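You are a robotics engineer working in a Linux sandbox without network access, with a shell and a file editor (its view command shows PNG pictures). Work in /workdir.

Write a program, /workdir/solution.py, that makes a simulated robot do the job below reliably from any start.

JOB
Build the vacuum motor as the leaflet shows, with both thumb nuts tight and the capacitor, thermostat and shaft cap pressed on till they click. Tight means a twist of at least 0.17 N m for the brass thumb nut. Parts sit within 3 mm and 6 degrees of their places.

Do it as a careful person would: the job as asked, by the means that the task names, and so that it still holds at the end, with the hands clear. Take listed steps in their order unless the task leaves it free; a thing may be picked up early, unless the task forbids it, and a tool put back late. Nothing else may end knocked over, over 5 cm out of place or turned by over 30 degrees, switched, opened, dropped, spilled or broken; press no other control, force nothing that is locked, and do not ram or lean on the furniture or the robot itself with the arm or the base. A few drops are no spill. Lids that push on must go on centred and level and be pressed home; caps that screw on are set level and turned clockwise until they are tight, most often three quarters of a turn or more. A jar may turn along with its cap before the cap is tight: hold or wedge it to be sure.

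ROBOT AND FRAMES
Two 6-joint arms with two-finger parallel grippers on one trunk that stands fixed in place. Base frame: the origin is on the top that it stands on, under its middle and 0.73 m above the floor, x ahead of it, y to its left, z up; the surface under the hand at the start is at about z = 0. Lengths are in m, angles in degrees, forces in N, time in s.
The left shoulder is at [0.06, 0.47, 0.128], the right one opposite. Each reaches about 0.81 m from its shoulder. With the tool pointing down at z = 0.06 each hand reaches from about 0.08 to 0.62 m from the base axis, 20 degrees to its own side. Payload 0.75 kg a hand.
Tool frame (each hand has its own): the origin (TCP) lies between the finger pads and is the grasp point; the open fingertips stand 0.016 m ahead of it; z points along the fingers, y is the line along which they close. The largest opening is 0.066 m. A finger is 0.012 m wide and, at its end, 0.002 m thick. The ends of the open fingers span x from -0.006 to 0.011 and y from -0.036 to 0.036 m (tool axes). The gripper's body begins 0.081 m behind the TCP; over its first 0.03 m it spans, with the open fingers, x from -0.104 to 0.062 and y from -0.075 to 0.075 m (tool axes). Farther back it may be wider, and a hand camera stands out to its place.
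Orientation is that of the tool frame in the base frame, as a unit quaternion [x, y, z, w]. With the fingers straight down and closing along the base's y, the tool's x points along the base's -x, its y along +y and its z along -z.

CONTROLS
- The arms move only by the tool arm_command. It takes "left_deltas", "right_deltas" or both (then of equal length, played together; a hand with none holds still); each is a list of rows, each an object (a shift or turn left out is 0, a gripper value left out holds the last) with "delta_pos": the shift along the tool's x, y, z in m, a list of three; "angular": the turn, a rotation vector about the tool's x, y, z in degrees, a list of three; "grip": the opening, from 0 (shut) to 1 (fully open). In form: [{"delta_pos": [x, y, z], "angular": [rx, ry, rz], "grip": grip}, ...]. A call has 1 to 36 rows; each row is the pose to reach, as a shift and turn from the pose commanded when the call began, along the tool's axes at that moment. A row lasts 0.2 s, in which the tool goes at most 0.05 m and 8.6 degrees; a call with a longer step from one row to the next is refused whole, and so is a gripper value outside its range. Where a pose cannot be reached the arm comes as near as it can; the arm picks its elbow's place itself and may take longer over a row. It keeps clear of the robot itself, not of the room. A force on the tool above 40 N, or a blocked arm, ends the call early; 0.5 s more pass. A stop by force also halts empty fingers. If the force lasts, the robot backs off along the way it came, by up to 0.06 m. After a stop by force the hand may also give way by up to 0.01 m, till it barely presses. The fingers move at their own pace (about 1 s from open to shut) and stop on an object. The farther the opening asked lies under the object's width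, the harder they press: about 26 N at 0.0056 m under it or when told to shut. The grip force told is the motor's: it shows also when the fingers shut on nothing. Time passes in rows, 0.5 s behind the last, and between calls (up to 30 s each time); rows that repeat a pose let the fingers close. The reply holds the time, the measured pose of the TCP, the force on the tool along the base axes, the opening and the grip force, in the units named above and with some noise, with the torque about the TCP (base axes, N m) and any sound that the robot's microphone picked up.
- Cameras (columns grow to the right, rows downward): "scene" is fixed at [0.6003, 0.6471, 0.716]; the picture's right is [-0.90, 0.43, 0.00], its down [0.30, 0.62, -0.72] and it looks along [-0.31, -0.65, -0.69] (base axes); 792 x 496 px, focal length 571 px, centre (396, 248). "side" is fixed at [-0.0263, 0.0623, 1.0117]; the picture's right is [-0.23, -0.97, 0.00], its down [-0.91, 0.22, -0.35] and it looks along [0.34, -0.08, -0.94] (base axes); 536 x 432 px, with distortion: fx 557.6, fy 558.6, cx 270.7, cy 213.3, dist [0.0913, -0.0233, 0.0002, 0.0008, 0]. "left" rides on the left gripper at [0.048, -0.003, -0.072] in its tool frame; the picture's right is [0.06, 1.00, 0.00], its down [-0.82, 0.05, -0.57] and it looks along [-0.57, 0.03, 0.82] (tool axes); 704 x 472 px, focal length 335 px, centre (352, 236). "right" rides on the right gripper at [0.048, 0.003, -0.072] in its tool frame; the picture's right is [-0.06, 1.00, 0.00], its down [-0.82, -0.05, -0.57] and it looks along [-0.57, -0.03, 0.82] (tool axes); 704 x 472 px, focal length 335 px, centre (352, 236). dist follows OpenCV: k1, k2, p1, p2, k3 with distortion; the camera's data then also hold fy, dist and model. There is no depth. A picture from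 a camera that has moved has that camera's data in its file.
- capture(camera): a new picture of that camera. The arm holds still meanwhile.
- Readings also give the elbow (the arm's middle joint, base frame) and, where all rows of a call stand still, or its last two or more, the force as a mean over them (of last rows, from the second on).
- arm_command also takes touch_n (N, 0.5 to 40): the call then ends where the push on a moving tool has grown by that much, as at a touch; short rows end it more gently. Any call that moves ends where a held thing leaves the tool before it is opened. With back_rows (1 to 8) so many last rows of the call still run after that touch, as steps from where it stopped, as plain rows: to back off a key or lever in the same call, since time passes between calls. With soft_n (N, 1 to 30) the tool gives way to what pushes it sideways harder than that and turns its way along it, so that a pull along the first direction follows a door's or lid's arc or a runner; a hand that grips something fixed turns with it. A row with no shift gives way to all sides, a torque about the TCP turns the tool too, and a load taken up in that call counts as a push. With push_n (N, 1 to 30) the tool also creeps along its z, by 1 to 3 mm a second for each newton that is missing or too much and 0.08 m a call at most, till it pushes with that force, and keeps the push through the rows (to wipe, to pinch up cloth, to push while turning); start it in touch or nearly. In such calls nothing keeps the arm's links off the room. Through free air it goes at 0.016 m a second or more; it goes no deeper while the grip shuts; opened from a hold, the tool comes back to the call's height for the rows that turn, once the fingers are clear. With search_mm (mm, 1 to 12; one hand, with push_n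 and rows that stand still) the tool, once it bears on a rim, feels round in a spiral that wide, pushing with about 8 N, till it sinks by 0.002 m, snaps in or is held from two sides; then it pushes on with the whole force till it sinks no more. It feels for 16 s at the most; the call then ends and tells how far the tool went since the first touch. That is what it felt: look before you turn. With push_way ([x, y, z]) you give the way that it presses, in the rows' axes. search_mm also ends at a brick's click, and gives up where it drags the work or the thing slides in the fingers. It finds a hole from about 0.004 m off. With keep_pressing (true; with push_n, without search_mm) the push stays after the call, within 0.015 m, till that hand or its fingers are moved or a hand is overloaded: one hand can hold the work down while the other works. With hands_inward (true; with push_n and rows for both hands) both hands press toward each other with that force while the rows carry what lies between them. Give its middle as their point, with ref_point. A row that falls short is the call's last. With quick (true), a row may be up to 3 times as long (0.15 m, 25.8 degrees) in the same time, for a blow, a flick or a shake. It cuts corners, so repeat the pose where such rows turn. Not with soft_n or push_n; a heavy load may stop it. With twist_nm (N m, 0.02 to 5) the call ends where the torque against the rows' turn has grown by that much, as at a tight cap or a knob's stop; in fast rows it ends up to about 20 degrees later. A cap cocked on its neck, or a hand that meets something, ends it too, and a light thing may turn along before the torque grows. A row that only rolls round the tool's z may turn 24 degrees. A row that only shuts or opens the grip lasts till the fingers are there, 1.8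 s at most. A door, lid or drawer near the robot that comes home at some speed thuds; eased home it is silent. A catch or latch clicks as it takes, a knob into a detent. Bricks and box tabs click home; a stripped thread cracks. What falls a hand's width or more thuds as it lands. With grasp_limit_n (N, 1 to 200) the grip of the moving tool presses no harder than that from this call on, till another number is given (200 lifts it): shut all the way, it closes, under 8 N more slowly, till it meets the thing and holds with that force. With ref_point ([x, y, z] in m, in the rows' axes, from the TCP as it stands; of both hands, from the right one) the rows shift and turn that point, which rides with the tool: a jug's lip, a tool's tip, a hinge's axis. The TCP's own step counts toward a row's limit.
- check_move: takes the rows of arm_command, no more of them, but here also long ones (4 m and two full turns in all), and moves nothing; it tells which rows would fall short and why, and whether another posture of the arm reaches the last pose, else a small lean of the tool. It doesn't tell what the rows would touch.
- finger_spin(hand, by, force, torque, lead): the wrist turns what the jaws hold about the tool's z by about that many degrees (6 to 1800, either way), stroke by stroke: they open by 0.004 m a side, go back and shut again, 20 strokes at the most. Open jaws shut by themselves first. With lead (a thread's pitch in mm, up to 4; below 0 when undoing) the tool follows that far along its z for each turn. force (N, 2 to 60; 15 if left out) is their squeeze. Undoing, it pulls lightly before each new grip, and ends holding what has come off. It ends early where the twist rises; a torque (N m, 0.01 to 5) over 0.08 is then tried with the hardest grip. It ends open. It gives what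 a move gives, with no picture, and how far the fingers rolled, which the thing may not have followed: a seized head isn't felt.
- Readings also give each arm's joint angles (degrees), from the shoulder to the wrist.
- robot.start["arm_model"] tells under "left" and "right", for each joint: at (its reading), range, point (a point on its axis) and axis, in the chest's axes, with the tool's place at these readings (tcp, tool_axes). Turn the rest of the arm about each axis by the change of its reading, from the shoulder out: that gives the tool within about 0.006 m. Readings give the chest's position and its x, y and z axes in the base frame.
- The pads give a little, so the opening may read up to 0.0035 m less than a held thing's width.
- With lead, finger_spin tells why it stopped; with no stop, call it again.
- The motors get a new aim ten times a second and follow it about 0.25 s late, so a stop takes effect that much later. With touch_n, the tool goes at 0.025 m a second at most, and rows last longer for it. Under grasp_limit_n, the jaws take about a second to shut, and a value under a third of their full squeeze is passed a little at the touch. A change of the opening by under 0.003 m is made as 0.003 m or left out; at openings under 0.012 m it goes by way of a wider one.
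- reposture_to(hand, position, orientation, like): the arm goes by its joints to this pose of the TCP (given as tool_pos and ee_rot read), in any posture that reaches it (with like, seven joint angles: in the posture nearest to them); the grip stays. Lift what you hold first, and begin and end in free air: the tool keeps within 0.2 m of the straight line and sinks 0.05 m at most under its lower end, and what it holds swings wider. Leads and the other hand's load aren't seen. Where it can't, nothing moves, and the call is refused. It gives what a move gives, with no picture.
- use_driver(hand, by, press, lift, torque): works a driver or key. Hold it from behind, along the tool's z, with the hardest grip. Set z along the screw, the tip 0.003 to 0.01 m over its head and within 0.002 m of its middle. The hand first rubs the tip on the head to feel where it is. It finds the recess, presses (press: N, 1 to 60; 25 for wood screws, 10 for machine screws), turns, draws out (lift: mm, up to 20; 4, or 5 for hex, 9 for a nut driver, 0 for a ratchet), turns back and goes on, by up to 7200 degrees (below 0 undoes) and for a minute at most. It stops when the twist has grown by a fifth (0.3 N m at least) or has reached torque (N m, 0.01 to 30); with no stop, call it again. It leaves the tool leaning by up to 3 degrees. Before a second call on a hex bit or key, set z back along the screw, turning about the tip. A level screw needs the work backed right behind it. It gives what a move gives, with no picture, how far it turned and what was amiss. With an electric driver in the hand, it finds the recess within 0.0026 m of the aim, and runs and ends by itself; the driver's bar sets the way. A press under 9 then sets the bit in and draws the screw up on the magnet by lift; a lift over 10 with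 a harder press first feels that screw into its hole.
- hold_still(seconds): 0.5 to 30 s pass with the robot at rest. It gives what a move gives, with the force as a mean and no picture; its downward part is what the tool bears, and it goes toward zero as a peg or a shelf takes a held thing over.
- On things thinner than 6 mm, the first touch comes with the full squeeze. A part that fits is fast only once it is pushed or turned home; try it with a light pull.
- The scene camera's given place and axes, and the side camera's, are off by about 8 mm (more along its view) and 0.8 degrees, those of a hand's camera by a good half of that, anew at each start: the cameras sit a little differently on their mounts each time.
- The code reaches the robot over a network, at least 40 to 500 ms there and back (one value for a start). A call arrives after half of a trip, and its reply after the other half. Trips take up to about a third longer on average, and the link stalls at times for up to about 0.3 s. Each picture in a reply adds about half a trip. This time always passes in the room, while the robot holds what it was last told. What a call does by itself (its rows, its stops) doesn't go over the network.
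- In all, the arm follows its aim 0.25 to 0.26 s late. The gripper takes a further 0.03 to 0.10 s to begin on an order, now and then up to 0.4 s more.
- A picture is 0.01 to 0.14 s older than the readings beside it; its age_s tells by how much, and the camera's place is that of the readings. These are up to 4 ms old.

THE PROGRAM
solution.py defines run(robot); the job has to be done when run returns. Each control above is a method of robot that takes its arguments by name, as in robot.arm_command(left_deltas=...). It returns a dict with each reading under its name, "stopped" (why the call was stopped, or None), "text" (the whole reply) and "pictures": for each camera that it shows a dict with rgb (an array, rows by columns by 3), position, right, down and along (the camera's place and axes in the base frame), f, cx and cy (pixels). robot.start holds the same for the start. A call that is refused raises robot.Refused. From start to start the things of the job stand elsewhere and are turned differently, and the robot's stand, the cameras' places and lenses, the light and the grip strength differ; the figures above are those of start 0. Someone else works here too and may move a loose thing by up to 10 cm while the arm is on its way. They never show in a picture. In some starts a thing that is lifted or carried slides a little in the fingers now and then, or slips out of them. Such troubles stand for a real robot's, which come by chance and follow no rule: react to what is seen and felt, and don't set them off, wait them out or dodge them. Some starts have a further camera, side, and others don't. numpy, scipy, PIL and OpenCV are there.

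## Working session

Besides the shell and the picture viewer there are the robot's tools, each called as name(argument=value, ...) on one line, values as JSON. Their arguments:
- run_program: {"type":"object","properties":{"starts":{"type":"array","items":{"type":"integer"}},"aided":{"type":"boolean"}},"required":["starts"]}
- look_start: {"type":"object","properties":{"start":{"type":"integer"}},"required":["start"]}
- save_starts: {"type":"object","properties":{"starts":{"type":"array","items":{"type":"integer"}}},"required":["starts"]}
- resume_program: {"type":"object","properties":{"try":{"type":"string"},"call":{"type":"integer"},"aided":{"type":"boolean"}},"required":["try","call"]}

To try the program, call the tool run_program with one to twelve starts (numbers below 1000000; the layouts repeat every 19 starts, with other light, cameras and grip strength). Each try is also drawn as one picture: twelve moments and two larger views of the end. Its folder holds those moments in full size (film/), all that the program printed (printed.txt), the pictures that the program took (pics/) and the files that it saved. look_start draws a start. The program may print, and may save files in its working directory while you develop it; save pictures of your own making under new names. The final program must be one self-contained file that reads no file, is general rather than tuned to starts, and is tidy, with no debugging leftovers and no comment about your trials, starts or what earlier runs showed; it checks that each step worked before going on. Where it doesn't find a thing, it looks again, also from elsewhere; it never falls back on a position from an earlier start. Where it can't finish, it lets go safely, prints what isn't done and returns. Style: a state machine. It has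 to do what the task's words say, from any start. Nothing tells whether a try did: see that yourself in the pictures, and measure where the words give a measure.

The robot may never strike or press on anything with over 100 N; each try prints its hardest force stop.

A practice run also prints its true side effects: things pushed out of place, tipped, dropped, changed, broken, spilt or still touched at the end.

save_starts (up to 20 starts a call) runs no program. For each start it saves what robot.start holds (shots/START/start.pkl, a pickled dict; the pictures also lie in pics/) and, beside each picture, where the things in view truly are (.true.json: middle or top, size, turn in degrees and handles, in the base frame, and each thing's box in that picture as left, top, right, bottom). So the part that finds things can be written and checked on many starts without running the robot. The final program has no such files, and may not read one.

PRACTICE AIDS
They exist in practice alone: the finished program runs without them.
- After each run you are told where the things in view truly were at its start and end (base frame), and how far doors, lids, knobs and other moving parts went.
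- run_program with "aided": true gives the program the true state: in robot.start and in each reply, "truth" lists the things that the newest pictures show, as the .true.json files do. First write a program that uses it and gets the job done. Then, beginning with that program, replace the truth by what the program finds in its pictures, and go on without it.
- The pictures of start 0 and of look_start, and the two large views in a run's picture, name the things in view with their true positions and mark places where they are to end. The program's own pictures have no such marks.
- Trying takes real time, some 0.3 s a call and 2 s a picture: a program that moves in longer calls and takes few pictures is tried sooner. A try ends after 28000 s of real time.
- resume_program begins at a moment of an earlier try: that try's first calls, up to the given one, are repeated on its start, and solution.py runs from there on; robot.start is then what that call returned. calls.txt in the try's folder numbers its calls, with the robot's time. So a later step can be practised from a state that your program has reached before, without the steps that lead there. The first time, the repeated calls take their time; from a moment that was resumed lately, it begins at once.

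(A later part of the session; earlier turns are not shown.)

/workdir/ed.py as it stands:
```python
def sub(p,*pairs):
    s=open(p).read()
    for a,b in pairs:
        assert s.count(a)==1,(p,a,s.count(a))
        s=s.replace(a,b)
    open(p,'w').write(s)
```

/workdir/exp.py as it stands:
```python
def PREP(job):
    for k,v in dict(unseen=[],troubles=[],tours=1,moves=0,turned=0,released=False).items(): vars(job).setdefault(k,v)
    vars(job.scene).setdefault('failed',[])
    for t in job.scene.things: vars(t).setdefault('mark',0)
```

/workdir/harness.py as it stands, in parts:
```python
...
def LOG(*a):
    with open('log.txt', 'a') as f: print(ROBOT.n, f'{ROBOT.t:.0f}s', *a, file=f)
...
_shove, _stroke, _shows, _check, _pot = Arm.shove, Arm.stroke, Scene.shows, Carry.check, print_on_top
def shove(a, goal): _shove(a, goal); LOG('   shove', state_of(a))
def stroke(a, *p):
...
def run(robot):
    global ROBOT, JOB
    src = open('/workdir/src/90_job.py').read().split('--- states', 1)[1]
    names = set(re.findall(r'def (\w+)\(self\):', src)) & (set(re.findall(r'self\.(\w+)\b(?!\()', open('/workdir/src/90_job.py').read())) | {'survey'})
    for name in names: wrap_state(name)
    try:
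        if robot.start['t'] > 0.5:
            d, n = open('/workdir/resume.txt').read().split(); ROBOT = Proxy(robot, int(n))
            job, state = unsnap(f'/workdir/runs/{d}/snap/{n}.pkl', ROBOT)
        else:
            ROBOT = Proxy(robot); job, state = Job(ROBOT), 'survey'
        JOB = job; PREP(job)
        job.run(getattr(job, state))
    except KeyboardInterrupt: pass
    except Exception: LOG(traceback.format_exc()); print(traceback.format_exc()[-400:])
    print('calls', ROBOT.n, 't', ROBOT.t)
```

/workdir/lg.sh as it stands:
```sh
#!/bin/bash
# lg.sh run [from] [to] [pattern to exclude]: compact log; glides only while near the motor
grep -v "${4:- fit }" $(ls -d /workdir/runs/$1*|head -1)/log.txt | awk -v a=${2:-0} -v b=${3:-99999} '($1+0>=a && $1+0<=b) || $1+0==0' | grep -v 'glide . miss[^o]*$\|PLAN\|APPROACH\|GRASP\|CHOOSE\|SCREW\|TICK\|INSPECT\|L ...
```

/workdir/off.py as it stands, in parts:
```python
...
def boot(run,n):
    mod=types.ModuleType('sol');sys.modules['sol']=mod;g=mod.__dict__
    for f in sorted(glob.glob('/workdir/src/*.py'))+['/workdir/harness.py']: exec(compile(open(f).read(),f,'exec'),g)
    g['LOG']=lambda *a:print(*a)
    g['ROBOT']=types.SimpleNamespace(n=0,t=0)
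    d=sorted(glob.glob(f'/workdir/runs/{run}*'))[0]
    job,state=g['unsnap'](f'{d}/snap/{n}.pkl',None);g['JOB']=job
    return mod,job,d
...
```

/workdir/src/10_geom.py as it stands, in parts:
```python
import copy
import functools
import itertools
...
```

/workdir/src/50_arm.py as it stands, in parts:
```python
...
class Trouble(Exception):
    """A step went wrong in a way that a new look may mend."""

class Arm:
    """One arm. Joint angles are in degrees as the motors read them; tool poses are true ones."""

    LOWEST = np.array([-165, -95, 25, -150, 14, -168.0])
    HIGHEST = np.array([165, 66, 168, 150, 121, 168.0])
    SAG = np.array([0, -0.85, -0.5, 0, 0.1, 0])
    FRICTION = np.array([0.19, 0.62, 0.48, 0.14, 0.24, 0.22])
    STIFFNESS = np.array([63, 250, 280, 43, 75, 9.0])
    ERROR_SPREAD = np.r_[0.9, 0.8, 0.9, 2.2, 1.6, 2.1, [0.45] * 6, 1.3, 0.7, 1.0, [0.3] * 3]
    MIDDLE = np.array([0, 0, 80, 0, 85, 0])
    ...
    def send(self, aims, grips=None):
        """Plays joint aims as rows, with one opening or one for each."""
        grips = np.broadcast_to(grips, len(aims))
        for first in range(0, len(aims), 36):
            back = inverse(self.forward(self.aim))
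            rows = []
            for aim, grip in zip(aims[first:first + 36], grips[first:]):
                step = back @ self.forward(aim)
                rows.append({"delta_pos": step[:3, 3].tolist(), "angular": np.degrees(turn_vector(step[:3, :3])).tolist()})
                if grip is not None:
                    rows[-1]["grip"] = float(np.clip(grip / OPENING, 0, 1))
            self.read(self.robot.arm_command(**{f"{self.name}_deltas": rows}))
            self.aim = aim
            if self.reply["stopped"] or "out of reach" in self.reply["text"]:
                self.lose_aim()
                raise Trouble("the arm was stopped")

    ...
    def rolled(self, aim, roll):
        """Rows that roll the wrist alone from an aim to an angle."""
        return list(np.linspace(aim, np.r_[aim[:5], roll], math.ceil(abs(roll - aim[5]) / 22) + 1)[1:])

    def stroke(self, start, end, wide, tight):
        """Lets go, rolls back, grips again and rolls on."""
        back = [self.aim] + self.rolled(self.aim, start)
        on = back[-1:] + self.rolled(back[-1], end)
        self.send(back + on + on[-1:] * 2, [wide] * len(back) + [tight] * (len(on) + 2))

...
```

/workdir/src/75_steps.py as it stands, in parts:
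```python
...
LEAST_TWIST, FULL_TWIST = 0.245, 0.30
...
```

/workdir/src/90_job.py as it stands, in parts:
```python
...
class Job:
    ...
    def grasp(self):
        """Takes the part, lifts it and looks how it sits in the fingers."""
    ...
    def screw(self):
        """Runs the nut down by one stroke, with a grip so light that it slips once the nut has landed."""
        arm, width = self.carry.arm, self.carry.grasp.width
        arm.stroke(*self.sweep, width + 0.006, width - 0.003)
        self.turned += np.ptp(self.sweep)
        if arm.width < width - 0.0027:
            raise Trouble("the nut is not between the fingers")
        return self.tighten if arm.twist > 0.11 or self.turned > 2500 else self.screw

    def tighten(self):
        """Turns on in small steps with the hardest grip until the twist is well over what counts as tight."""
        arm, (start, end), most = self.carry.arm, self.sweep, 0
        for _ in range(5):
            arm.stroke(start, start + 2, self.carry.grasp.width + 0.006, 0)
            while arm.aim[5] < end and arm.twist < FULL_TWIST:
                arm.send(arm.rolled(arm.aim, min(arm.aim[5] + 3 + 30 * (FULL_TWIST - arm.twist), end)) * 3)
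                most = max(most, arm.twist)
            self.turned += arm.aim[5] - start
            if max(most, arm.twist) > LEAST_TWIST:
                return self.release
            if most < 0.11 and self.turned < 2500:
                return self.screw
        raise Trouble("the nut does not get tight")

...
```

```bash
cd /workdir && cat t26.py; python3 t26.py 029 655 668; grep -n "^66[0-6] \|^65[7-9] " runs/029_start2/calls.txt; ./lg.sh 029 657 666 XXX;  grep "^66[0-6]\|^659" runs/029_start2/log.txt | cut -c1-200
```

```text
from dev import *
import sys
def sends(run):
    out=[]
    with open(glob.glob(f'runs/{run}*')[0]+'/sends.pkl','rb') as f:
        while 1:
            try: out.append(pickle.load(f))
            except EOFError: return out
np.set_printoptions(precision=2)
if __name__=='__main__':
  lo,hi=int(sys.argv[2]),int(sys.argv[3])
  for n,name,q0,a0,aims,q1,sag,F,M,t,ok in sends(sys.argv[1]):
    if lo<=n<=hi:
        seq=np.vstack([a0,aims]);d=np.diff(seq,axis=0);last=np.array([next((x for x in d[::-1,j] if abs(x)>1e-6),0) for j in range(6)])
        print(n,name[0],len(aims),'dq',(q1-q0).round(1).tolist(),'last',''.join('+-'[int(x<0)] if x else '0' for x in last),'aim-q',(aims[-1]-q1).round(2).tolist())
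655 l 14 dq [-0.0, 0.0, 0.0, 0.0, -0.0, 0.1] last 00000+ aim-q [0.14, -1.67, -0.55, -0.63, 0.14, -0.01]
656 l 14 dq [-0.1, -0.0, -0.1, 0.1, 0.2, -0.4] last 00000+ aim-q [0.2, -1.63, -0.42, -0.73, -0.01, 0.39]
657 l 14 dq [0.3, -0.0, 0.1, 0.0, 0.0, 0.3] last 00000+ aim-q [-0.14, -1.61, -0.53, -0.76, -0.02, 0.05]
659 l 1 dq [-0.0, 0.0, -0.2, 0.0, 0.4, 0.0] last 000000 aim-q [0.01, -0.9, -0.31, -0.04, -0.27, -0.01]
660 l 8 dq [0.0, 4.1, -18.7, -0.1, 14.6, 0.2] last ++-+++ aim-q [-0.05, -0.18, -1.24, 0.19, 0.47, 0.07]
661 l 20 dq [43.2, -64.6, 77.7, -0.2, -15.4, -93.7] last +-+--- aim-q [0.15, -0.67, -0.28, -0.02, 0.13, -0.27]
663 r 17 dq [-64.2, -26.5, 14.7, 34.0, 46.7, -34.5] last --+++- aim-q [-0.45, -0.94, 0.24, 0.33, 0.16, -0.47]
665 l 5 dq [9.1, -1.4, 7.1, -3.9, 3.7, -9.5] last +-+-+- aim-q [0.15, -0.53, 0.06, -0.29, 0.02, -0.01]
667 l 6 dq [-2.7, 23.6, -18.9, 1.5, -8.6, -2.2] last -+-+-- aim-q [-0.29, 0.1, -1.06, 0.18, -0.03, -0.07]
657:657 1499.0 s arm_command
658:658 1503.7 s arm_command
659:659 1505.0 s arm_command
660:660 1507.6 s arm_command
661:661 1512.6 s arm_command
662:662 1513.8 s reposture_to
663:663 1518.2 s arm_command
664:664 1519.4 s reposture_to
665:665 1521.4 s arm_command
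666:666 1521.9 s capture
657 1499s stroke 2162 tips[-2.2 4.1 -2.1] tw0.06 w20.6
658 1504s ! arm_command stopped in row 14 (left hand): the held thing left the tool; the commanded pose is now the measured one ['stopped in row 14 (left hand): the held 
658 1504s TROUBLE the arm was stopped
658 1504s RECOVER thumb nut cpu10
664 1519s SEARCH thumb nut cpu10
660 1508s    glide l miss [-0.2  0.  -0.9] [-0.   0.2 -0. ] F[-9.0, 15.4, -8.5] M[-0.18, -0.17, 0.0] w29.8  
664 1519s SEARCH thumb nut cpu10
```

```bash
cd /workdir && python3 - <<'E'
from ed import sub
sub('src/10_geom.py',("import copy\n","import contextlib\nimport copy\n"))
sub('src/50_arm.py',
('''class Arm:
''','''class Slip(Trouble):
    """The fingers lost their hold."""


class Arm:
'''),
('''                raise Trouble("the arm was stopped")''','''                raise Slip("the part slipped") if "left the tool" in self.reply["text"] else Trouble("the arm was stopped")'''))
sub('src/90_job.py',
('''        arm.stroke(*self.sweep, width + 0.006, width - 0.003)
        self.turned += np.ptp(self.sweep)
''','''        self.turned += np.ptp(self.sweep)
        try:
            arm.stroke(*self.sweep, width + 0.006, width - 0.003)
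        except Slip:
            return self.tighten
'''),
('''            arm.stroke(start, start + 2, self.carry.grasp.width + 0.006, 0)
            while arm.aim[5] < end and arm.twist < FULL_TWIST:
                arm.send(arm.rolled(arm.aim, min(arm.aim[5] + 3 + 30 * (FULL_TWIST - arm.twist), end)) * 3)
                most = max(most, arm.twist)
''','''            with contextlib.suppress(Slip):
                arm.stroke(start, start + 2, self.carry.grasp.width + 0.006, 0)
                while arm.aim[5] < end - 1 and most < FULL_TWIST:
                    arm.send(arm.rolled(arm.aim, min(arm.aim[5] + 3 + 30 * (FULL_TWIST - arm.twist), end)) * 3)
                    most = max(most, arm.twist)
'''),
('if max(most, arm.twist) > LEAST_TWIST:','if most > LEAST_TWIST:'))
sub('harness.py',("def shove(a, goal):","""_send2 = Arm.send
def send2(a, aims, grip=None):
    _send2(a, aims, grip)
    if JOB.turned and len(aims) == 3: LOG(f'   turn {a.aim[5]-JOB.sweep[0]:.0f} tw{a.twist:.2f}')
Arm.send = send2
def shove(a, goal):"""))
E
./build.sh harness.py exp.py; echo "029_start2 657" > resume.txt
```

```text
2292 solution.py
```

resume_program(try="029_start2", call=657)

```text
start 2: the program ran to its end; ended at 2440 s after 448 calls; force stops 0; side effects: none; picture: runs/030_start2/film.png
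truly, at the start (base frame, m): motor housing middle [0.318, 0.085, 0.092], turned -90.0 degrees; ball bearing middle [0.28, 0.214, 0.018], turned -18.0 degrees; ball bearing middle [0.374, -0.283, 0.018], turned 163.0 degrees; long steel spacer middle [0.175, 0.339, 0.016], turned -57.0 degrees; short nylon spacer middle [0.258, -0.179, 0.022], turned 114.0 degrees; long steel spacer middle [0.233, 0.31, 0.028], turned 87.0 degrees; short nylon spacer middle [0.398, -0.225, 0.022], turned 7.0 degrees; field coil middle [0.365, 0.412, 0.03], turned -96.0 degrees; armature middle [0.359, -0.046, 0.031], turned -71.0 degrees; brush plate middle [0.458, 0.3, 0.029], turned -90.0 degrees; carbon brush middle [0.345, 0.279, 0.021], turned -30.0 degrees; carbon brush middle [0.428, -0.134, 0.021], turned -139.0 degrees; end bracket middle [0.471, 0.138, 0.019], turned -107.0 degrees; cooling fan middle [0.331, -0.159, 0.024], turned 30.0 degrees; brass thumb nut middle [0.225, -0.065, 0.023], turned -51.0 degrees; brass thumb nut middle [0.484, -0.182, 0.023], turned 90.0 degrees
truly, at the end (base frame, m): motor housing middle [0.312, 0.079, 0.092], turned -82.0 degrees; ball bearing middle [0.312, 0.078, 0.062], turned 171.0 degrees; ball bearing middle [0.312, 0.078, 0.164], turned 31.0 degrees; long steel spacer middle [0.318, 0.04, 0.072], turned 59.0 degrees; long steel spacer middle [0.307, 0.116, 0.072], turned 83.0 degrees; short nylon spacer middle [0.317, 0.041, 0.142], turned 53.0 degrees; field coil middle [0.311, 0.079, 0.099], turned -83.0 degrees; armature middle [0.312, 0.078, 0.124], turned 144.0 degrees; brush plate middle [0.312, 0.079, 0.127], turned -82.0 degrees; carbon brush middle [0.28, 0.074, 0.142], turned 98.0 degrees; carbon brush middle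 [0.343, 0.084, 0.142], turned -82.0 degrees; end bracket middle [0.312, 0.078, 0.159], turned -82.0 degrees; cooling fan middle [0.312, 0.078, 0.182], turned -82.0 degrees; brass thumb nut middle [0.307, 0.116, 0.169], turned -50.0 degrees; brass thumb nut middle [0.317, 0.041, 0.169], turned 150.0 degrees; red shaft cap middle [0.312, 0.078, 0.202], turned -104.0 degrees
TROUBLE 677 thumb nut inspect the part is not seen in its place
TROUBLE 842 bearing insert the part does not go in
TROUBLE 997 shaft cap approach the part is not where it was
The motor is built.
Fitted, but not seen in place afterwards: thumb nut.
calls 1105 t 2439.7
```

```bash
cd /workdir && ls && wc -l src/* && W=200 ./lg.sh 030 | head -300
```

```text
__pycache__
an1.py
build.sh
cal1.pkl
col.pkl
dbg
dbg.py
dev.py
ed.py
exp.py
harness.py
kin.py
lg.sh
meas.py
mfit.py
obs.pkl
off.py
pics
plot.py
resume.txt
runs
shots
solution.py
src
src_bak_028
start0
t1.py
t10.py
t11.py
t12.py
t13.py
t14.py
t15.py
t16.py
t17.py
t18.py
t19.py
t2.py
t20.py
t21.py
t22.py
t23.py
t24.py
t25.py
t26.py
t27.py
t28.py
t29.py
t3.py
t4.py
t5.py
t6.py
t7.py
t8.py
t9.py
v
    87 src/10_geom.py
   226 src/20_shape.py
    65 src/30_parts.py
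    62 src/35_kinds.py
   211 src/40_see.py
   289 src/50_arm.py
   168 src/60_scene.py
   308 src/65_spot.py
   148 src/70_plan.py
    40 src/75_steps.py
   147 src/80_track.py
   398 src/90_job.py
  2149 total
658 1504s ! arm_command stopped in row 14 (left hand): the held thing left the tool; the commanded pose is now the measured one ['stopped in row 14 (left hand): the held thing left the tool; the comma
658 1504s TIGHTEN thumb nut cpu2
659 1507s stroke 2350 tips[-5.2 -5.2 -1.4] tw-0.11 w15.2
660 1509s turn 17 tw0.22
661 1510s turn 23 tw0.24
662 1512s turn 27 tw0.29
663 1514s turn 31 tw0.29
664 1515s turn 34 tw0.33
664 1515s twist 0.33 turned 2384 sweep 94
668 1520s SHOWS l no motor 0.17 shown 0.63
669 1520s SHOWS r no motor 0.21 shown 0.54
673 1531s SHOWS l no motor 0.17 shown 0.25
675 1534s SHOWS l no motor 0.20 shown 0.26
677 1538s SHOWS l no motor 0.18 shown 0.36
677 1538s TROUBLE the part is not seen in its place
677 1538s RECOVER thumb nut cpu5
680 1545s SEARCH thumb nut cpu5
749 1666s move right lean 30 (0, 9, 90, 26) cost 3.2 goal
753 1697s seen bearing q1.77 at [372.2 -282.1 19.3] was [372. -281.8 18.8] tilt 0
760 1709s CHECK held [0.3 -0.1 1.4] [-0.3 0.9 -0.] w24.8 
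760 1709s BRING bearing cpu44
763 1724s INSERT bearing cpu45
765 1724s CHECK held [0. -0.1 1.5] [-0.4 1. -0.] w24.8 
765 1724s WATCH [2.1 1.3 11.6] [0.3 2.1 0.2] play [-3.7 0.8 0.1] [-0.3 -1.5 -0.] held [-0.3 -0.1 1.8] [-0.3 1. -0.]
766 1728s off [0.1 0.5 8.9] [0.4 1.4 0.4] F[9.3, 18.9, 6.6] w24.8 
768 1728s CHECK held [-0.4 -0.1 1.8] [-0.4 1. 0.] w24.8 
768 1728s WATCH [-0.2 0.7 8.8] [0.4 1.4 0.2] play [-3.9 0.7 0.1] [-0.3 -1.5 -0.] held [-0.4 -0.1 1.8] [-0.3 1. 0.]
769 1734s off [0.3 -0.5 7.1] [0.2 1.3 0.2] F[3.8, 8.4, 5.8] w24.8 
770 1736s off [1.3 -0.4 -0.2] [0.1 1. 0.2] F[8.7, 17.0, 7.3] w24.8 
771 1737s shove off [0.1 0.2 -0.1] [0.3 1.2 0.1] F[0.0, 0.5, -0.8] w24.8 
772 1739s off [-0.4 -1.2 13.3] [0.1 1.6 -0.2] F[-8.0, -16.8, -8.0] w24.8 
773 1741s off [-0.1 0.2 3.] [0.3 2. -0.3] F[9.7, 19.3, 5.9] w24.8 
774 1742s off [0.7 0.8 -0.4] [0.2 0.8 -0.4] F[8.4, 18.1, 6.3] w24.8 
775 1744s shove off [-1.1 0.5 -0.2] [0.2 1.3 -0.3] F[-2.7, -6.7, -3.5] w24.8 
776 1746s off [-0.4 0.5 12.7] [0.1 1.2 -0.3] F[-8.7, -16.5, -8.2] w24.8 
777 1748s off [0.4 0.4 2.8] [0.3 1.2 -0.4] F[0.8, 1.3, 1.6] w24.8 
778 1749s off [0.7 -0.6 -0.2] [0.2 1.2 -0.3] F[2.2, 4.4, 5.8] w24.8 
779 1750s shove off [0.9 -0.6 -0.2] [0.2 1.2 -0.3] F[-3.8, -5.4, 0.5] w24.8 
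780 1752s off [-0. -0.4 13.6] [0.3 1.5 -0.4] F[-3.1, -6.7, -2.5] w24.8 
782 1752s CHECK held [-0.4 -0.1 1.8] [-0.3 1. 0.] w24.8 
782 1752s WATCH [-0.5 -0.6 13.5] [0.2 1.5 -0.4] play [-3.9 0.7 0.1] [-0.3 -1.5 -0.] held [-0.4 -0.1 1.8] [-0.3 1. 0.]
783 1757s off [0.9 0.5 8.7] [0.2 1.6 -0.3] F[8.5, 14.9, 6.5] w24.8 
784 1759s off [1.4 0.8 -0.4] [0.1 1. -0.2] F[7.5, 17.2, 8.9] w24.8 
785 1760s shove off [0.9 0.9 -0.3] [0.3 1. -0.2] F[0.3, 1.5, 1.6] w24.8 
786 1762s off [0.3 1. 9.9] [0.5 1.6 -0.3] F[-7.4, -15.3, -8.7] w24.8 
787 1764s off [-0.7 -0.6 0.1] [0.4 1.8 -0.3] F[9.7, 19.1, 4.6] w24.8 
788 1766s off [-0.7 -0.7 -0.3] [0.2 1.1 -0.3] F[8.7, 18.8, 7.2] w24.8 
789 1767s shove off [-0.9 -0.6 -0.4] [0.1 0.8 -0.3] F[9.2, 16.4, 7.1] w24.8 
790 1769s off [-1.8 -0.7 13.1] [-0. 1.3 -0.3] F[-5.7, -10.7, -4.9] w24.8 
791 1771s off [0.3 -1.4 6.3] [0.1 1. -0.5] F[1.9, 3.9, 4.9] w24.8 
792 1772s off [2.6 -0.7 -0.4] [0.4 0.7 -0.5] F[4.9, 9.0, 10.3] w24.8 
793 1774s shove off [1.3 0.2 -0.3] [0.3 1.4 -0.6] F[-6.1, -13.6, 0.2] w24.8 
794 1776s off [0.6 0.5 11.4] [0.3 1.5 -0.5] F[-7.6, -15.9, -7.5] w24.8 
796 1776s CHECK held [-0.4 -0.1 1.8] [-0.3 0.6 0.] w24.8 
796 1776s WATCH [0.5 0.6 11.5] [0.4 1.1 -0.6] play [-3.9 0.8 0.1] [-0.3 -1.5 -0.] held [-0.4 -0.1 1.8] [-0.3 0.6 0.]
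797 1780s off [1.1 3.1 3.8] [0.1 1.5 -0.1] F[7.8, 16.0, 5.3] w24.8 
798 1782s off [0.2 1.4 -0.1] [0.1 1.2 -0.1] F[7.9, 18.1, 8.3] w24.8 
799 1784s shove off [-1.1 1. -0.2] [0.4 1.1 -0.1] F[0.4, 0.7, 0.2] w24.8 
800 1786s off [-1.6 1.2 11.2] [0.5 1.4 -0.4] F[-8.0, -15.7, -7.9] w24.8 
801 1787s off [-1.5 -3.2 4.6] [0.2 1.3 -0.5] F[2.2, 3.7, 4.3] w24.8 
802 1789s off [0.1 -1. -0.3] [0.4 1.2 -0.6] F[6.1, 11.3, 7.7] w24.8 
803 1791s shove off [1. -0.8 -0.4] [0.3 1. -0.8] F[1.5, 2.8, 5.0] w24.8 
804 1792s off [-0.8 0.4 11.1] [0.7 1.6 -1.] F[-6.4, -13.2, -5.9] w24.8 
805 1794s off [1.5 2.1 5.3] [0.3 1.5 -1.] F[1.4, 2.2, 4.6] w24.8 
806 1796s off [2.3 0.2 -0.4] [0.4 1. -1.] F[8.0, 16.0, 7.5] w24.8 
807 1798s shove off [0.9 0.4 -0.4] [0.5 1.1 -1.] F[-0.8, -0.3, 0.4] w24.8 
808 1800s off [1.1 1. 9.7] [0.5 1.4 -0.9] F[-8.3, -17.2, -8.3] w24.8 
810 1800s CHECK held [-0.3 -0.1 1.8] [-0.3 0.2 0.] w24.8 
810 1800s WATCH [0.6 0.8 9.7] [0.5 1. -0.8] play [-3.9 0.8 0.1] [-0.3 -1.5 -0.] held [-0.3 -0.1 1.8] [-0.3 0.2 0.]
811 1804s off [-0.8 1. 3.] [0.5 1.8 -0.9] F[7.9, 16.6, 6.1] w24.8 
812 1806s off [-1. 0.2 -0.4] [0.3 1.3 -0.9] F[8.9, 17.7, 8.7] w24.8 
813 1807s shove off [-0.6 -0. -0.4] [0.2 0.9 -1.] F[7.2, 16.6, 8.6] w24.8 
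814 1809s off [-2.3 -0.2 10.4] [0.2 1.5 -1.4] F[-6.7, -15.6, -7.6] w24.8 
815 1810s off [0.4 -1.2 5.9] [0.4 1.4 -1.4] F[-0.7, -0.4, 2.9] w24.8 
816 1812s off [1.2 -0.9 -0.4] [0.1 0.9 -1.1] F[8.9, 15.7, 8.7] w24.8 
817 1814s shove off [0.2 -1.2 -0.3] [0. 1.3 -1.1] F[-1.0, -2.4, -1.8] w24.8 
818 1816s off [0.5 -1.7 9.3] [0.4 1.5 -1.1] F[-8.4, -16.3, -7.9] w24.8 
819 1818s off [1. 0.6 -0.6] [0.5 1.7 -1.2] F[10.0, 19.9, 6.0] w24.8 
820 1819s off [0.8 0.8 -0.6] [0.1 1.2 -1.1] F[9.7, 17.9, 7.2] w24.8 
821 1821s shove off [0.6 0.8 -0.6] [-0.1 0.9 -1.1] F[9.5, 16.8, 8.3] w24.8 
822 1822s off [-0.4 2.3 14.1] [0.3 1.4 -1.] F[-7.6, -16.6, -8.5] w24.8 
824 1822s CHECK held [-0.3 -0.1 1.8] [-0.3 0.1 0.] w24.8 
824 1822s WATCH [-0.8 2.1 13.6] [0.2 1.2 -1.] play [-3.9 0.8 0.1] [-0.3 -1.5 -0.] held [-0.3 -0.1 1.8] [-0.3 0.1 0.]
825 1827s off [-1.1 -0.5 1.3] [0.1 1.7 -1.] F[4.8, 11.5, 5.4] w24.8 
826 1829s off [-1.5 -0.7 -0.3] [-0.1 1.3 -1.1] F[9.5, 18.6, 7.8] w24.8 
827 1830s shove off [-2. -0.9 -0.4] [0.5 0.9 -0.9] F[1.3, 3.6, 0.5] w24.8 
828 1832s off [-2.4 -1. 15.5] [0.2 1.1 -0.8] F[-8.9, -17.3, -7.8] w24.8 
829 1834s off [1.5 -0.9 9.6] [-0. 0.9 -1.] F[-3.4, -7.2, -2.0] w24.8 
830 1836s off [3. 0.5 -0.4] [0.4 1.1 -0.5] F[-1.9, -4.2, 2.2] w24.8 
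831 1838s shove off [3.8 0.2 -0.4] [0.3 0.9 -0.5] F[3.6, 7.0, 10.9] w24.8 
832 1840s off [1.1 -1.1 11.4] [0.6 1.7 -0.3] F[-8.9, -17.8, -7.7] w24.8 
833 1842s off [-0.7 1.5 -0.] [0.4 2.2 0.] F[10.3, 19.6, 6.4] w24.8 
834 1844s off [-0.9 2.2 -0.4] [0.4 1. -0.1] F[8.7, 17.8, 6.7] w24.8 
835 1845s shove off [-1.7 2.2 -0.5] [0.2 1.1 -0.2] F[1.0, 1.0, -0.8] w24.8 
836 1847s off [-1.6 2.4 13.8] [0.3 1. -0.2] F[-7.4, -16.8, -8.4] w24.8 
838 1847s CHECK held [-0.2 -0.1 1.8] [-0.4 -0.2 0.] w24.8 
838 1847s WATCH [-2.2 2.3 13.7] [0.2 0.8 -0.2] play [-3.9 0.8 0.1] [-0.3 -1.5 -0.] held [-0.2 -0.1 1.8] [-0.4 -0.2 0.]
839 1852s off [-0.6 -1.4 11.8] [0.4 0.6 -0.3] F[-3.8, -5.1, -0.8] w24.8 
840 1854s off [1.2 -3.2 -0.5] [0.1 0.8 -0.2] F[3.6, 8.8, 11.9] w24.8 
841 1855s shove off [-0.6 -2.4 -0.8] [0.2 1.4 -0.3] F[-6.0, -12.5, 1.6] w24.8 
842 1857s off [-1.2 -2. 7.8] [0.2 2. -0.] F[-8.4, -16.6, -7.5] w24.8 
842 1857s TROUBLE the part does not go in
842 1857s RECOVER bearing cpu57
843 1859s off [-1.8 -2.1 15.6] [0.1 2.3 0.2] F[-8.6, -16.8, -9.2] w24.8 
847 1872s CHECK held [-0. -0.1 1.8] [-0.4 -0.4 0.] w24.8 
848 1875s off [-337.1 -137.4 -175.4] [0.7 1. 55.9] F[3.0, 0.1, 3.7] w24.8 
849 1877s off [-338. -137.7 -183.4] [0.9 0.8 56.1] F[1.7, -1.2, 12.6] w24.8 
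855 1890s SEARCH bearing cpu58
889 1943s move right lean -30 (0, 9, 90, 26) cost 3.7 goal
893 1956s seen bearing q1.92 at [373.3 -281.5 19.4] was [373.3 -281.5 19.1] tilt 1
900 1968s CHECK held [-0.1 0. -1.2] [-0.1 1.6 -0.] w24.6 
900 1968s BRING bearing cpu68
904 1987s INSERT bearing cpu68
906 1987s CHECK held [-0.1 0. -1.1] [-0.1 1.7 -0.] w24.6 
906 1987s WATCH [0.5 -0.7 13.4] [-0.2 -0.1 -0.3] play [0.3 -0.1 0.] [0. 0.1 0.] held [-0.2 0. -1.2] [0.1 2.2 -0.]
907 1991s off [0.6 0.5 10.4] [0. -0.1 -0.3] F[2.5, 6.4, 0.1] w24.6 
909 1991s CHECK held [-0.2 0. -1.1] [0. 2.2 -0.] w24.6 
909 1991s WATCH [0.9 -0. 10.8] [0.1 -0.1 -0.4] play [0.3 -0.2 0.1] [0.1 0.1 0.] held [-0.2 0. -1.2] [0. 2.3 -0.]
910 1996s off [0.1 -0.5 2.6] [-0.1 -0.2 -0.3] F[11.8, 21.9, 7.7] w24.6 
911 1998s off [-0.6 -0.2 -4.1] [-0. -0.1 -0.2] F[10.9, 21.5, 6.4] w24.6 
911 1998s INSERT bearing cpu72
913 1998s CHECK held [-0.2 0. -1.1] [0. 2.3 -0.] w24.6 
913 1998s WATCH [-0.8 -0.8 38.4] [0.2 -0.3 -0.4] play [0.7 0.2 0.2] [-0. -0. -0.] held [-0.2 0. -1.1] [0.1 2.1 -0.]
914 2002s off [0.2 -0.3 10.3] [0.2 -0.1 -0.6] F[10.5, 20.0, 4.6] w24.6 
916 2002s CHECK held [-0.2 0.1 -1.1] [0.1 2.1 -0.] w24.6 
916 2002s WATCH [0.3 -0.6 10.5] [0.2 -0.4 -0.7] play [0.7 0.2 0.2] [-0. -0. -0.1] held [-0.2 0. -1.1] [0.1 2. -0.]
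917 2007s off [-0.2 -0.1 4.1] [-0. 0.2 -0.4] F[11.3, 19.3, 3.5] w24.6 
918 2008s off [-0.6 0.3 -1.3] [0.1 0.3 -0.3] F[4.4, 8.3, 4.1] w24.6 
919 2010s shove off [-0.2 0.3 -4.] [0.2 0.1 -0.3] F[0.7, 0.7, 0.5] w24.6 
920 2011s off [-0.1 0.2 -3.9] [0.1 0. -0.4] F[-2.0, -4.0, -1.2] w24.6 
924 2016s SHOWS l True 0.79 shown 1.00 [0.5 -0.2 0.1] [0.4 0.1 -0.]
925 2016s SHOWS r True 0.86 shown 1.00 [0.5 0. -0.3] [0.2 -0. -0.]
925 2016s move right lean 30 (0, 20.5, 90, 19.2) cost 2.4 goal
930 2034s seen fan q1.57 at [330.4 -159. 26.1] was [328.1 -158.5 23.8] tilt 1
937 2046s CHECK held [-0.2 0. -0.4] [0.1 -0.1 -0.1] w17.4 
937 2046s BRING fan cpu77
941 2063s INSERT fan cpu77
943 2063s CHECK held [-0.4 0. -0.4] [0.1 -0.1 -0.2] w17.4 
943 2063s WATCH [-2. 1.5 12.1] [-0.6 0.3 -0.2] play [0.6 -0.3 0.] [0.1 0.2 0.] held [-0.3 0. -0.5] [0.1 -0.1 -0.2]
944 2068s off [-0.4 0.5 8.5] [-0.1 0.1 0.3] F[6.9, 18.2, 4.9] w17.4 
946 2068s CHECK held [-0.3 0. -0.4] [0.1 -0.1 -0.2] w17.4 
946 2068s WATCH [-1. 0.3 8.4] [-0.3 -0.1 0.2] play [0.6 -0.2 0.] [0.1 0.3 0.] held [-0.3 0. -0.5] [0. -0.1 -0.3]
947 2072s off [0.3 0.5 3.5] [-0.1 -0.3 -0.1] F[8.4, 22.3, 8.2] w17.4 
948 2074s off [-0.1 -0.1 -3.] [-0. -0.4 -0.1] F[7.9, 20.8, 6.2] w17.4 
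949 2076s off [-0.3 -0.7 -8.9] [-0.1 -0.3 -0.1] F[2.8, 6.1, -1.4] w17.4 
950 2078s off [-0. -0.7 -21.5] [-0.1 -0.4 -0.2] F[8.1, 20.3, 5.7] w17.4 
951 2080s off [-0. -0.6 -34.2] [-0.1 -0.5 -0.3] F[8.2, 19.8, 5.4] w17.4 
955 2084s SHOWS l no motor 0.62 shown 0.19
956 2084s SHOWS r True 0.59 shown 0.46 [0.1 -0.5 0.5] [0.1 -0.3 0.2]
956 2084s move right lean 30 (0, 8.5, 90, 17.2) cost 2.6 goal
961 2101s seen shaft cap q1.13 at [223.7 -195.1 18.5] was [225.4 -195.2 20.4] tilt 90
961 2101s move right lean 45 (0, 8.5, 90, 17.2) cost 4.6 [124. 0. 0.]
965 2112s seen shaft cap q0.61 at [224.3 -195.3 17.9] was [223.5 -194.8 18.1] tilt 90
965 2112s move right lean 45 (0, 8.5, 90, 17.2) cost 4.7 [124. 0. 0.]
969 2119s seen shaft cap q0.72 at [224.2 -195.4 17.8] was [223.2 -194.9 17.6] tilt 89
976 2131s CHECK held [3.5 -0.2 -1.6] [-0.1 -8.2 -0.1] w16.0 
976 2131s PUT_DOWN shaft cap cpu86
978 2137s CHECK held [4. -0.2 -1.6] [-0.1 -8.6 -0.1] w16.0 
983 2147s move left lean 10 (0, 8.5, 90, 17.2) cost 1.6 goal
988 2162s seen shaft cap q0.74 at [129. -4.3 6.9] was [128.5 -4.4 8.5] tilt 91
988 2162s move right lean 90 (0, 8.5, 90, 17.2) cost 2.5 [250.3 -32.4 20.6]
993 2184s seen shaft cap q0.87 at [129. -3.3 8.9] was [129. -3.2 8.6] tilt 89
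993 2184s move right lean -40 (0, 8.5, 90, 17.2) cost 4.6 [124. 0. 0.]
997 2193s TROUBLE the part is not where it was
997 2193s RECOVER shaft cap cpu96
1000 2203s SEARCH shaft cap cpu96
1030 2249s move right lean 60 (0, 8.5, 90, 17.2) cost 6.0 [244. -36. 12.]
1033 2261s seen shaft cap q0.89 at [128.2 -2.5 9.3] was [128.1 -2.6 8.8] tilt 90
1040 2273s CHECK held [2.7 0.1 -1.] [0.4 1.9 -0.] w15.6 SLID
1040 2273s PUT_DOWN shaft cap cpu103
1043 2282s CHECK held [2.8 0. -1.] [0.2 1.8 -0.] w15.6 
1048 2293s move left lean 10 (0, 8.5, 90, 17.2) cost 1.8 goal
1051 2306s seen shaft cap q1.59 at [241.8 -34.6 20.6] was [241.8 -34.8 20.3] tilt 179
1051 2306s move right lean 140 (0, 8.5, 90, 17.2) cost 4.5 [250.3 -39.6 20.6]
1057 2328s seen shaft cap q1.42 at [241.4 -34.4 21.1] was [241.2 -34.2 20.1] tilt 180
1064 2340s CHECK held [-1.2 0. -0.4] [0.1 1.4 -0.] w15.8 
1064 2340s PUT_DOWN shaft cap cpu111
1067 2350s CHECK held [-0.3 -0.2 1.9] [-0.5 0.1 0.] w15.8 
1072 2360s move left lean -30 (0, 8.5, 90, 17.2) cost 4.5 goal
1078 2378s seen shaft cap q1.51 at [244.7 -35.4 21.5] was [245.5 -35.8 21.1] tilt 90
1085 2391s CHECK held [0.9 0. -4.] [0. -1.6 0.] w15.8 SLID
1085 2391s BRING shaft cap cpu114
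1088 2406s INSERT shaft cap cpu114
1090 2406s CHECK held [1. 0. -4.2] [0.1 -1.7 0.] w15.8 
1090 2406s WATCH [-0.5 3.2 14.5] [0.3 -0.3 -0.6] held [1. 0. -4.2] [0.1 -1.7 0.]
1091 2411s off [0. -1. 9.7] [0.2 -0.2 -0.6] F[0.9, -1.0, 4.4] w15.8 
1093 2411s CHECK held [1. 0. -4.3] [0. -1.7 0.] w15.8 
1093 2411s WATCH [-0. 0.6 11.2] [0.4 0.3 -0.6] held [1. 0.1 -3.3] [0.1 -1.4 -0.]
1094 2416s off [-0.5 0.5 2.7] [0.1 -0.1 -0.7] F[1.0, -0.4, 3.0] w15.8 
1095 2417s off [-0. -0.9 -2.8] [-0.1 0. -0.2] F[3.0, -2.9, 4.2] w15.8 
1096 2419s off [-1.1 -1.3 -8.5] [-0.2 0.5 0.] F[3.6, -2.6, 7.5] w15.8 
1096 2419s CLICK shaft cap cpu118
1097 2422s ! arm_command None ['heard: snap']
1097 2422s press 12 off [1.3 -0.9 -9.7] [-0. -0.4 0.1] F[-2.7, 2.4, 6.5] w15.8 ['snap']
1101 2426s SHOWS l False 0.41 shown 1.00 [-0.4 -0.4 -0.1] [0.2 -0.5 0.]
1102 2426s SHOWS r True 0.59 shown 1.00 [0.3 -0.4 0.1] [0.4 0.4 -0.]
1102 2426s RETIRE cpu119
1105 2440s REPORT cpu119
```

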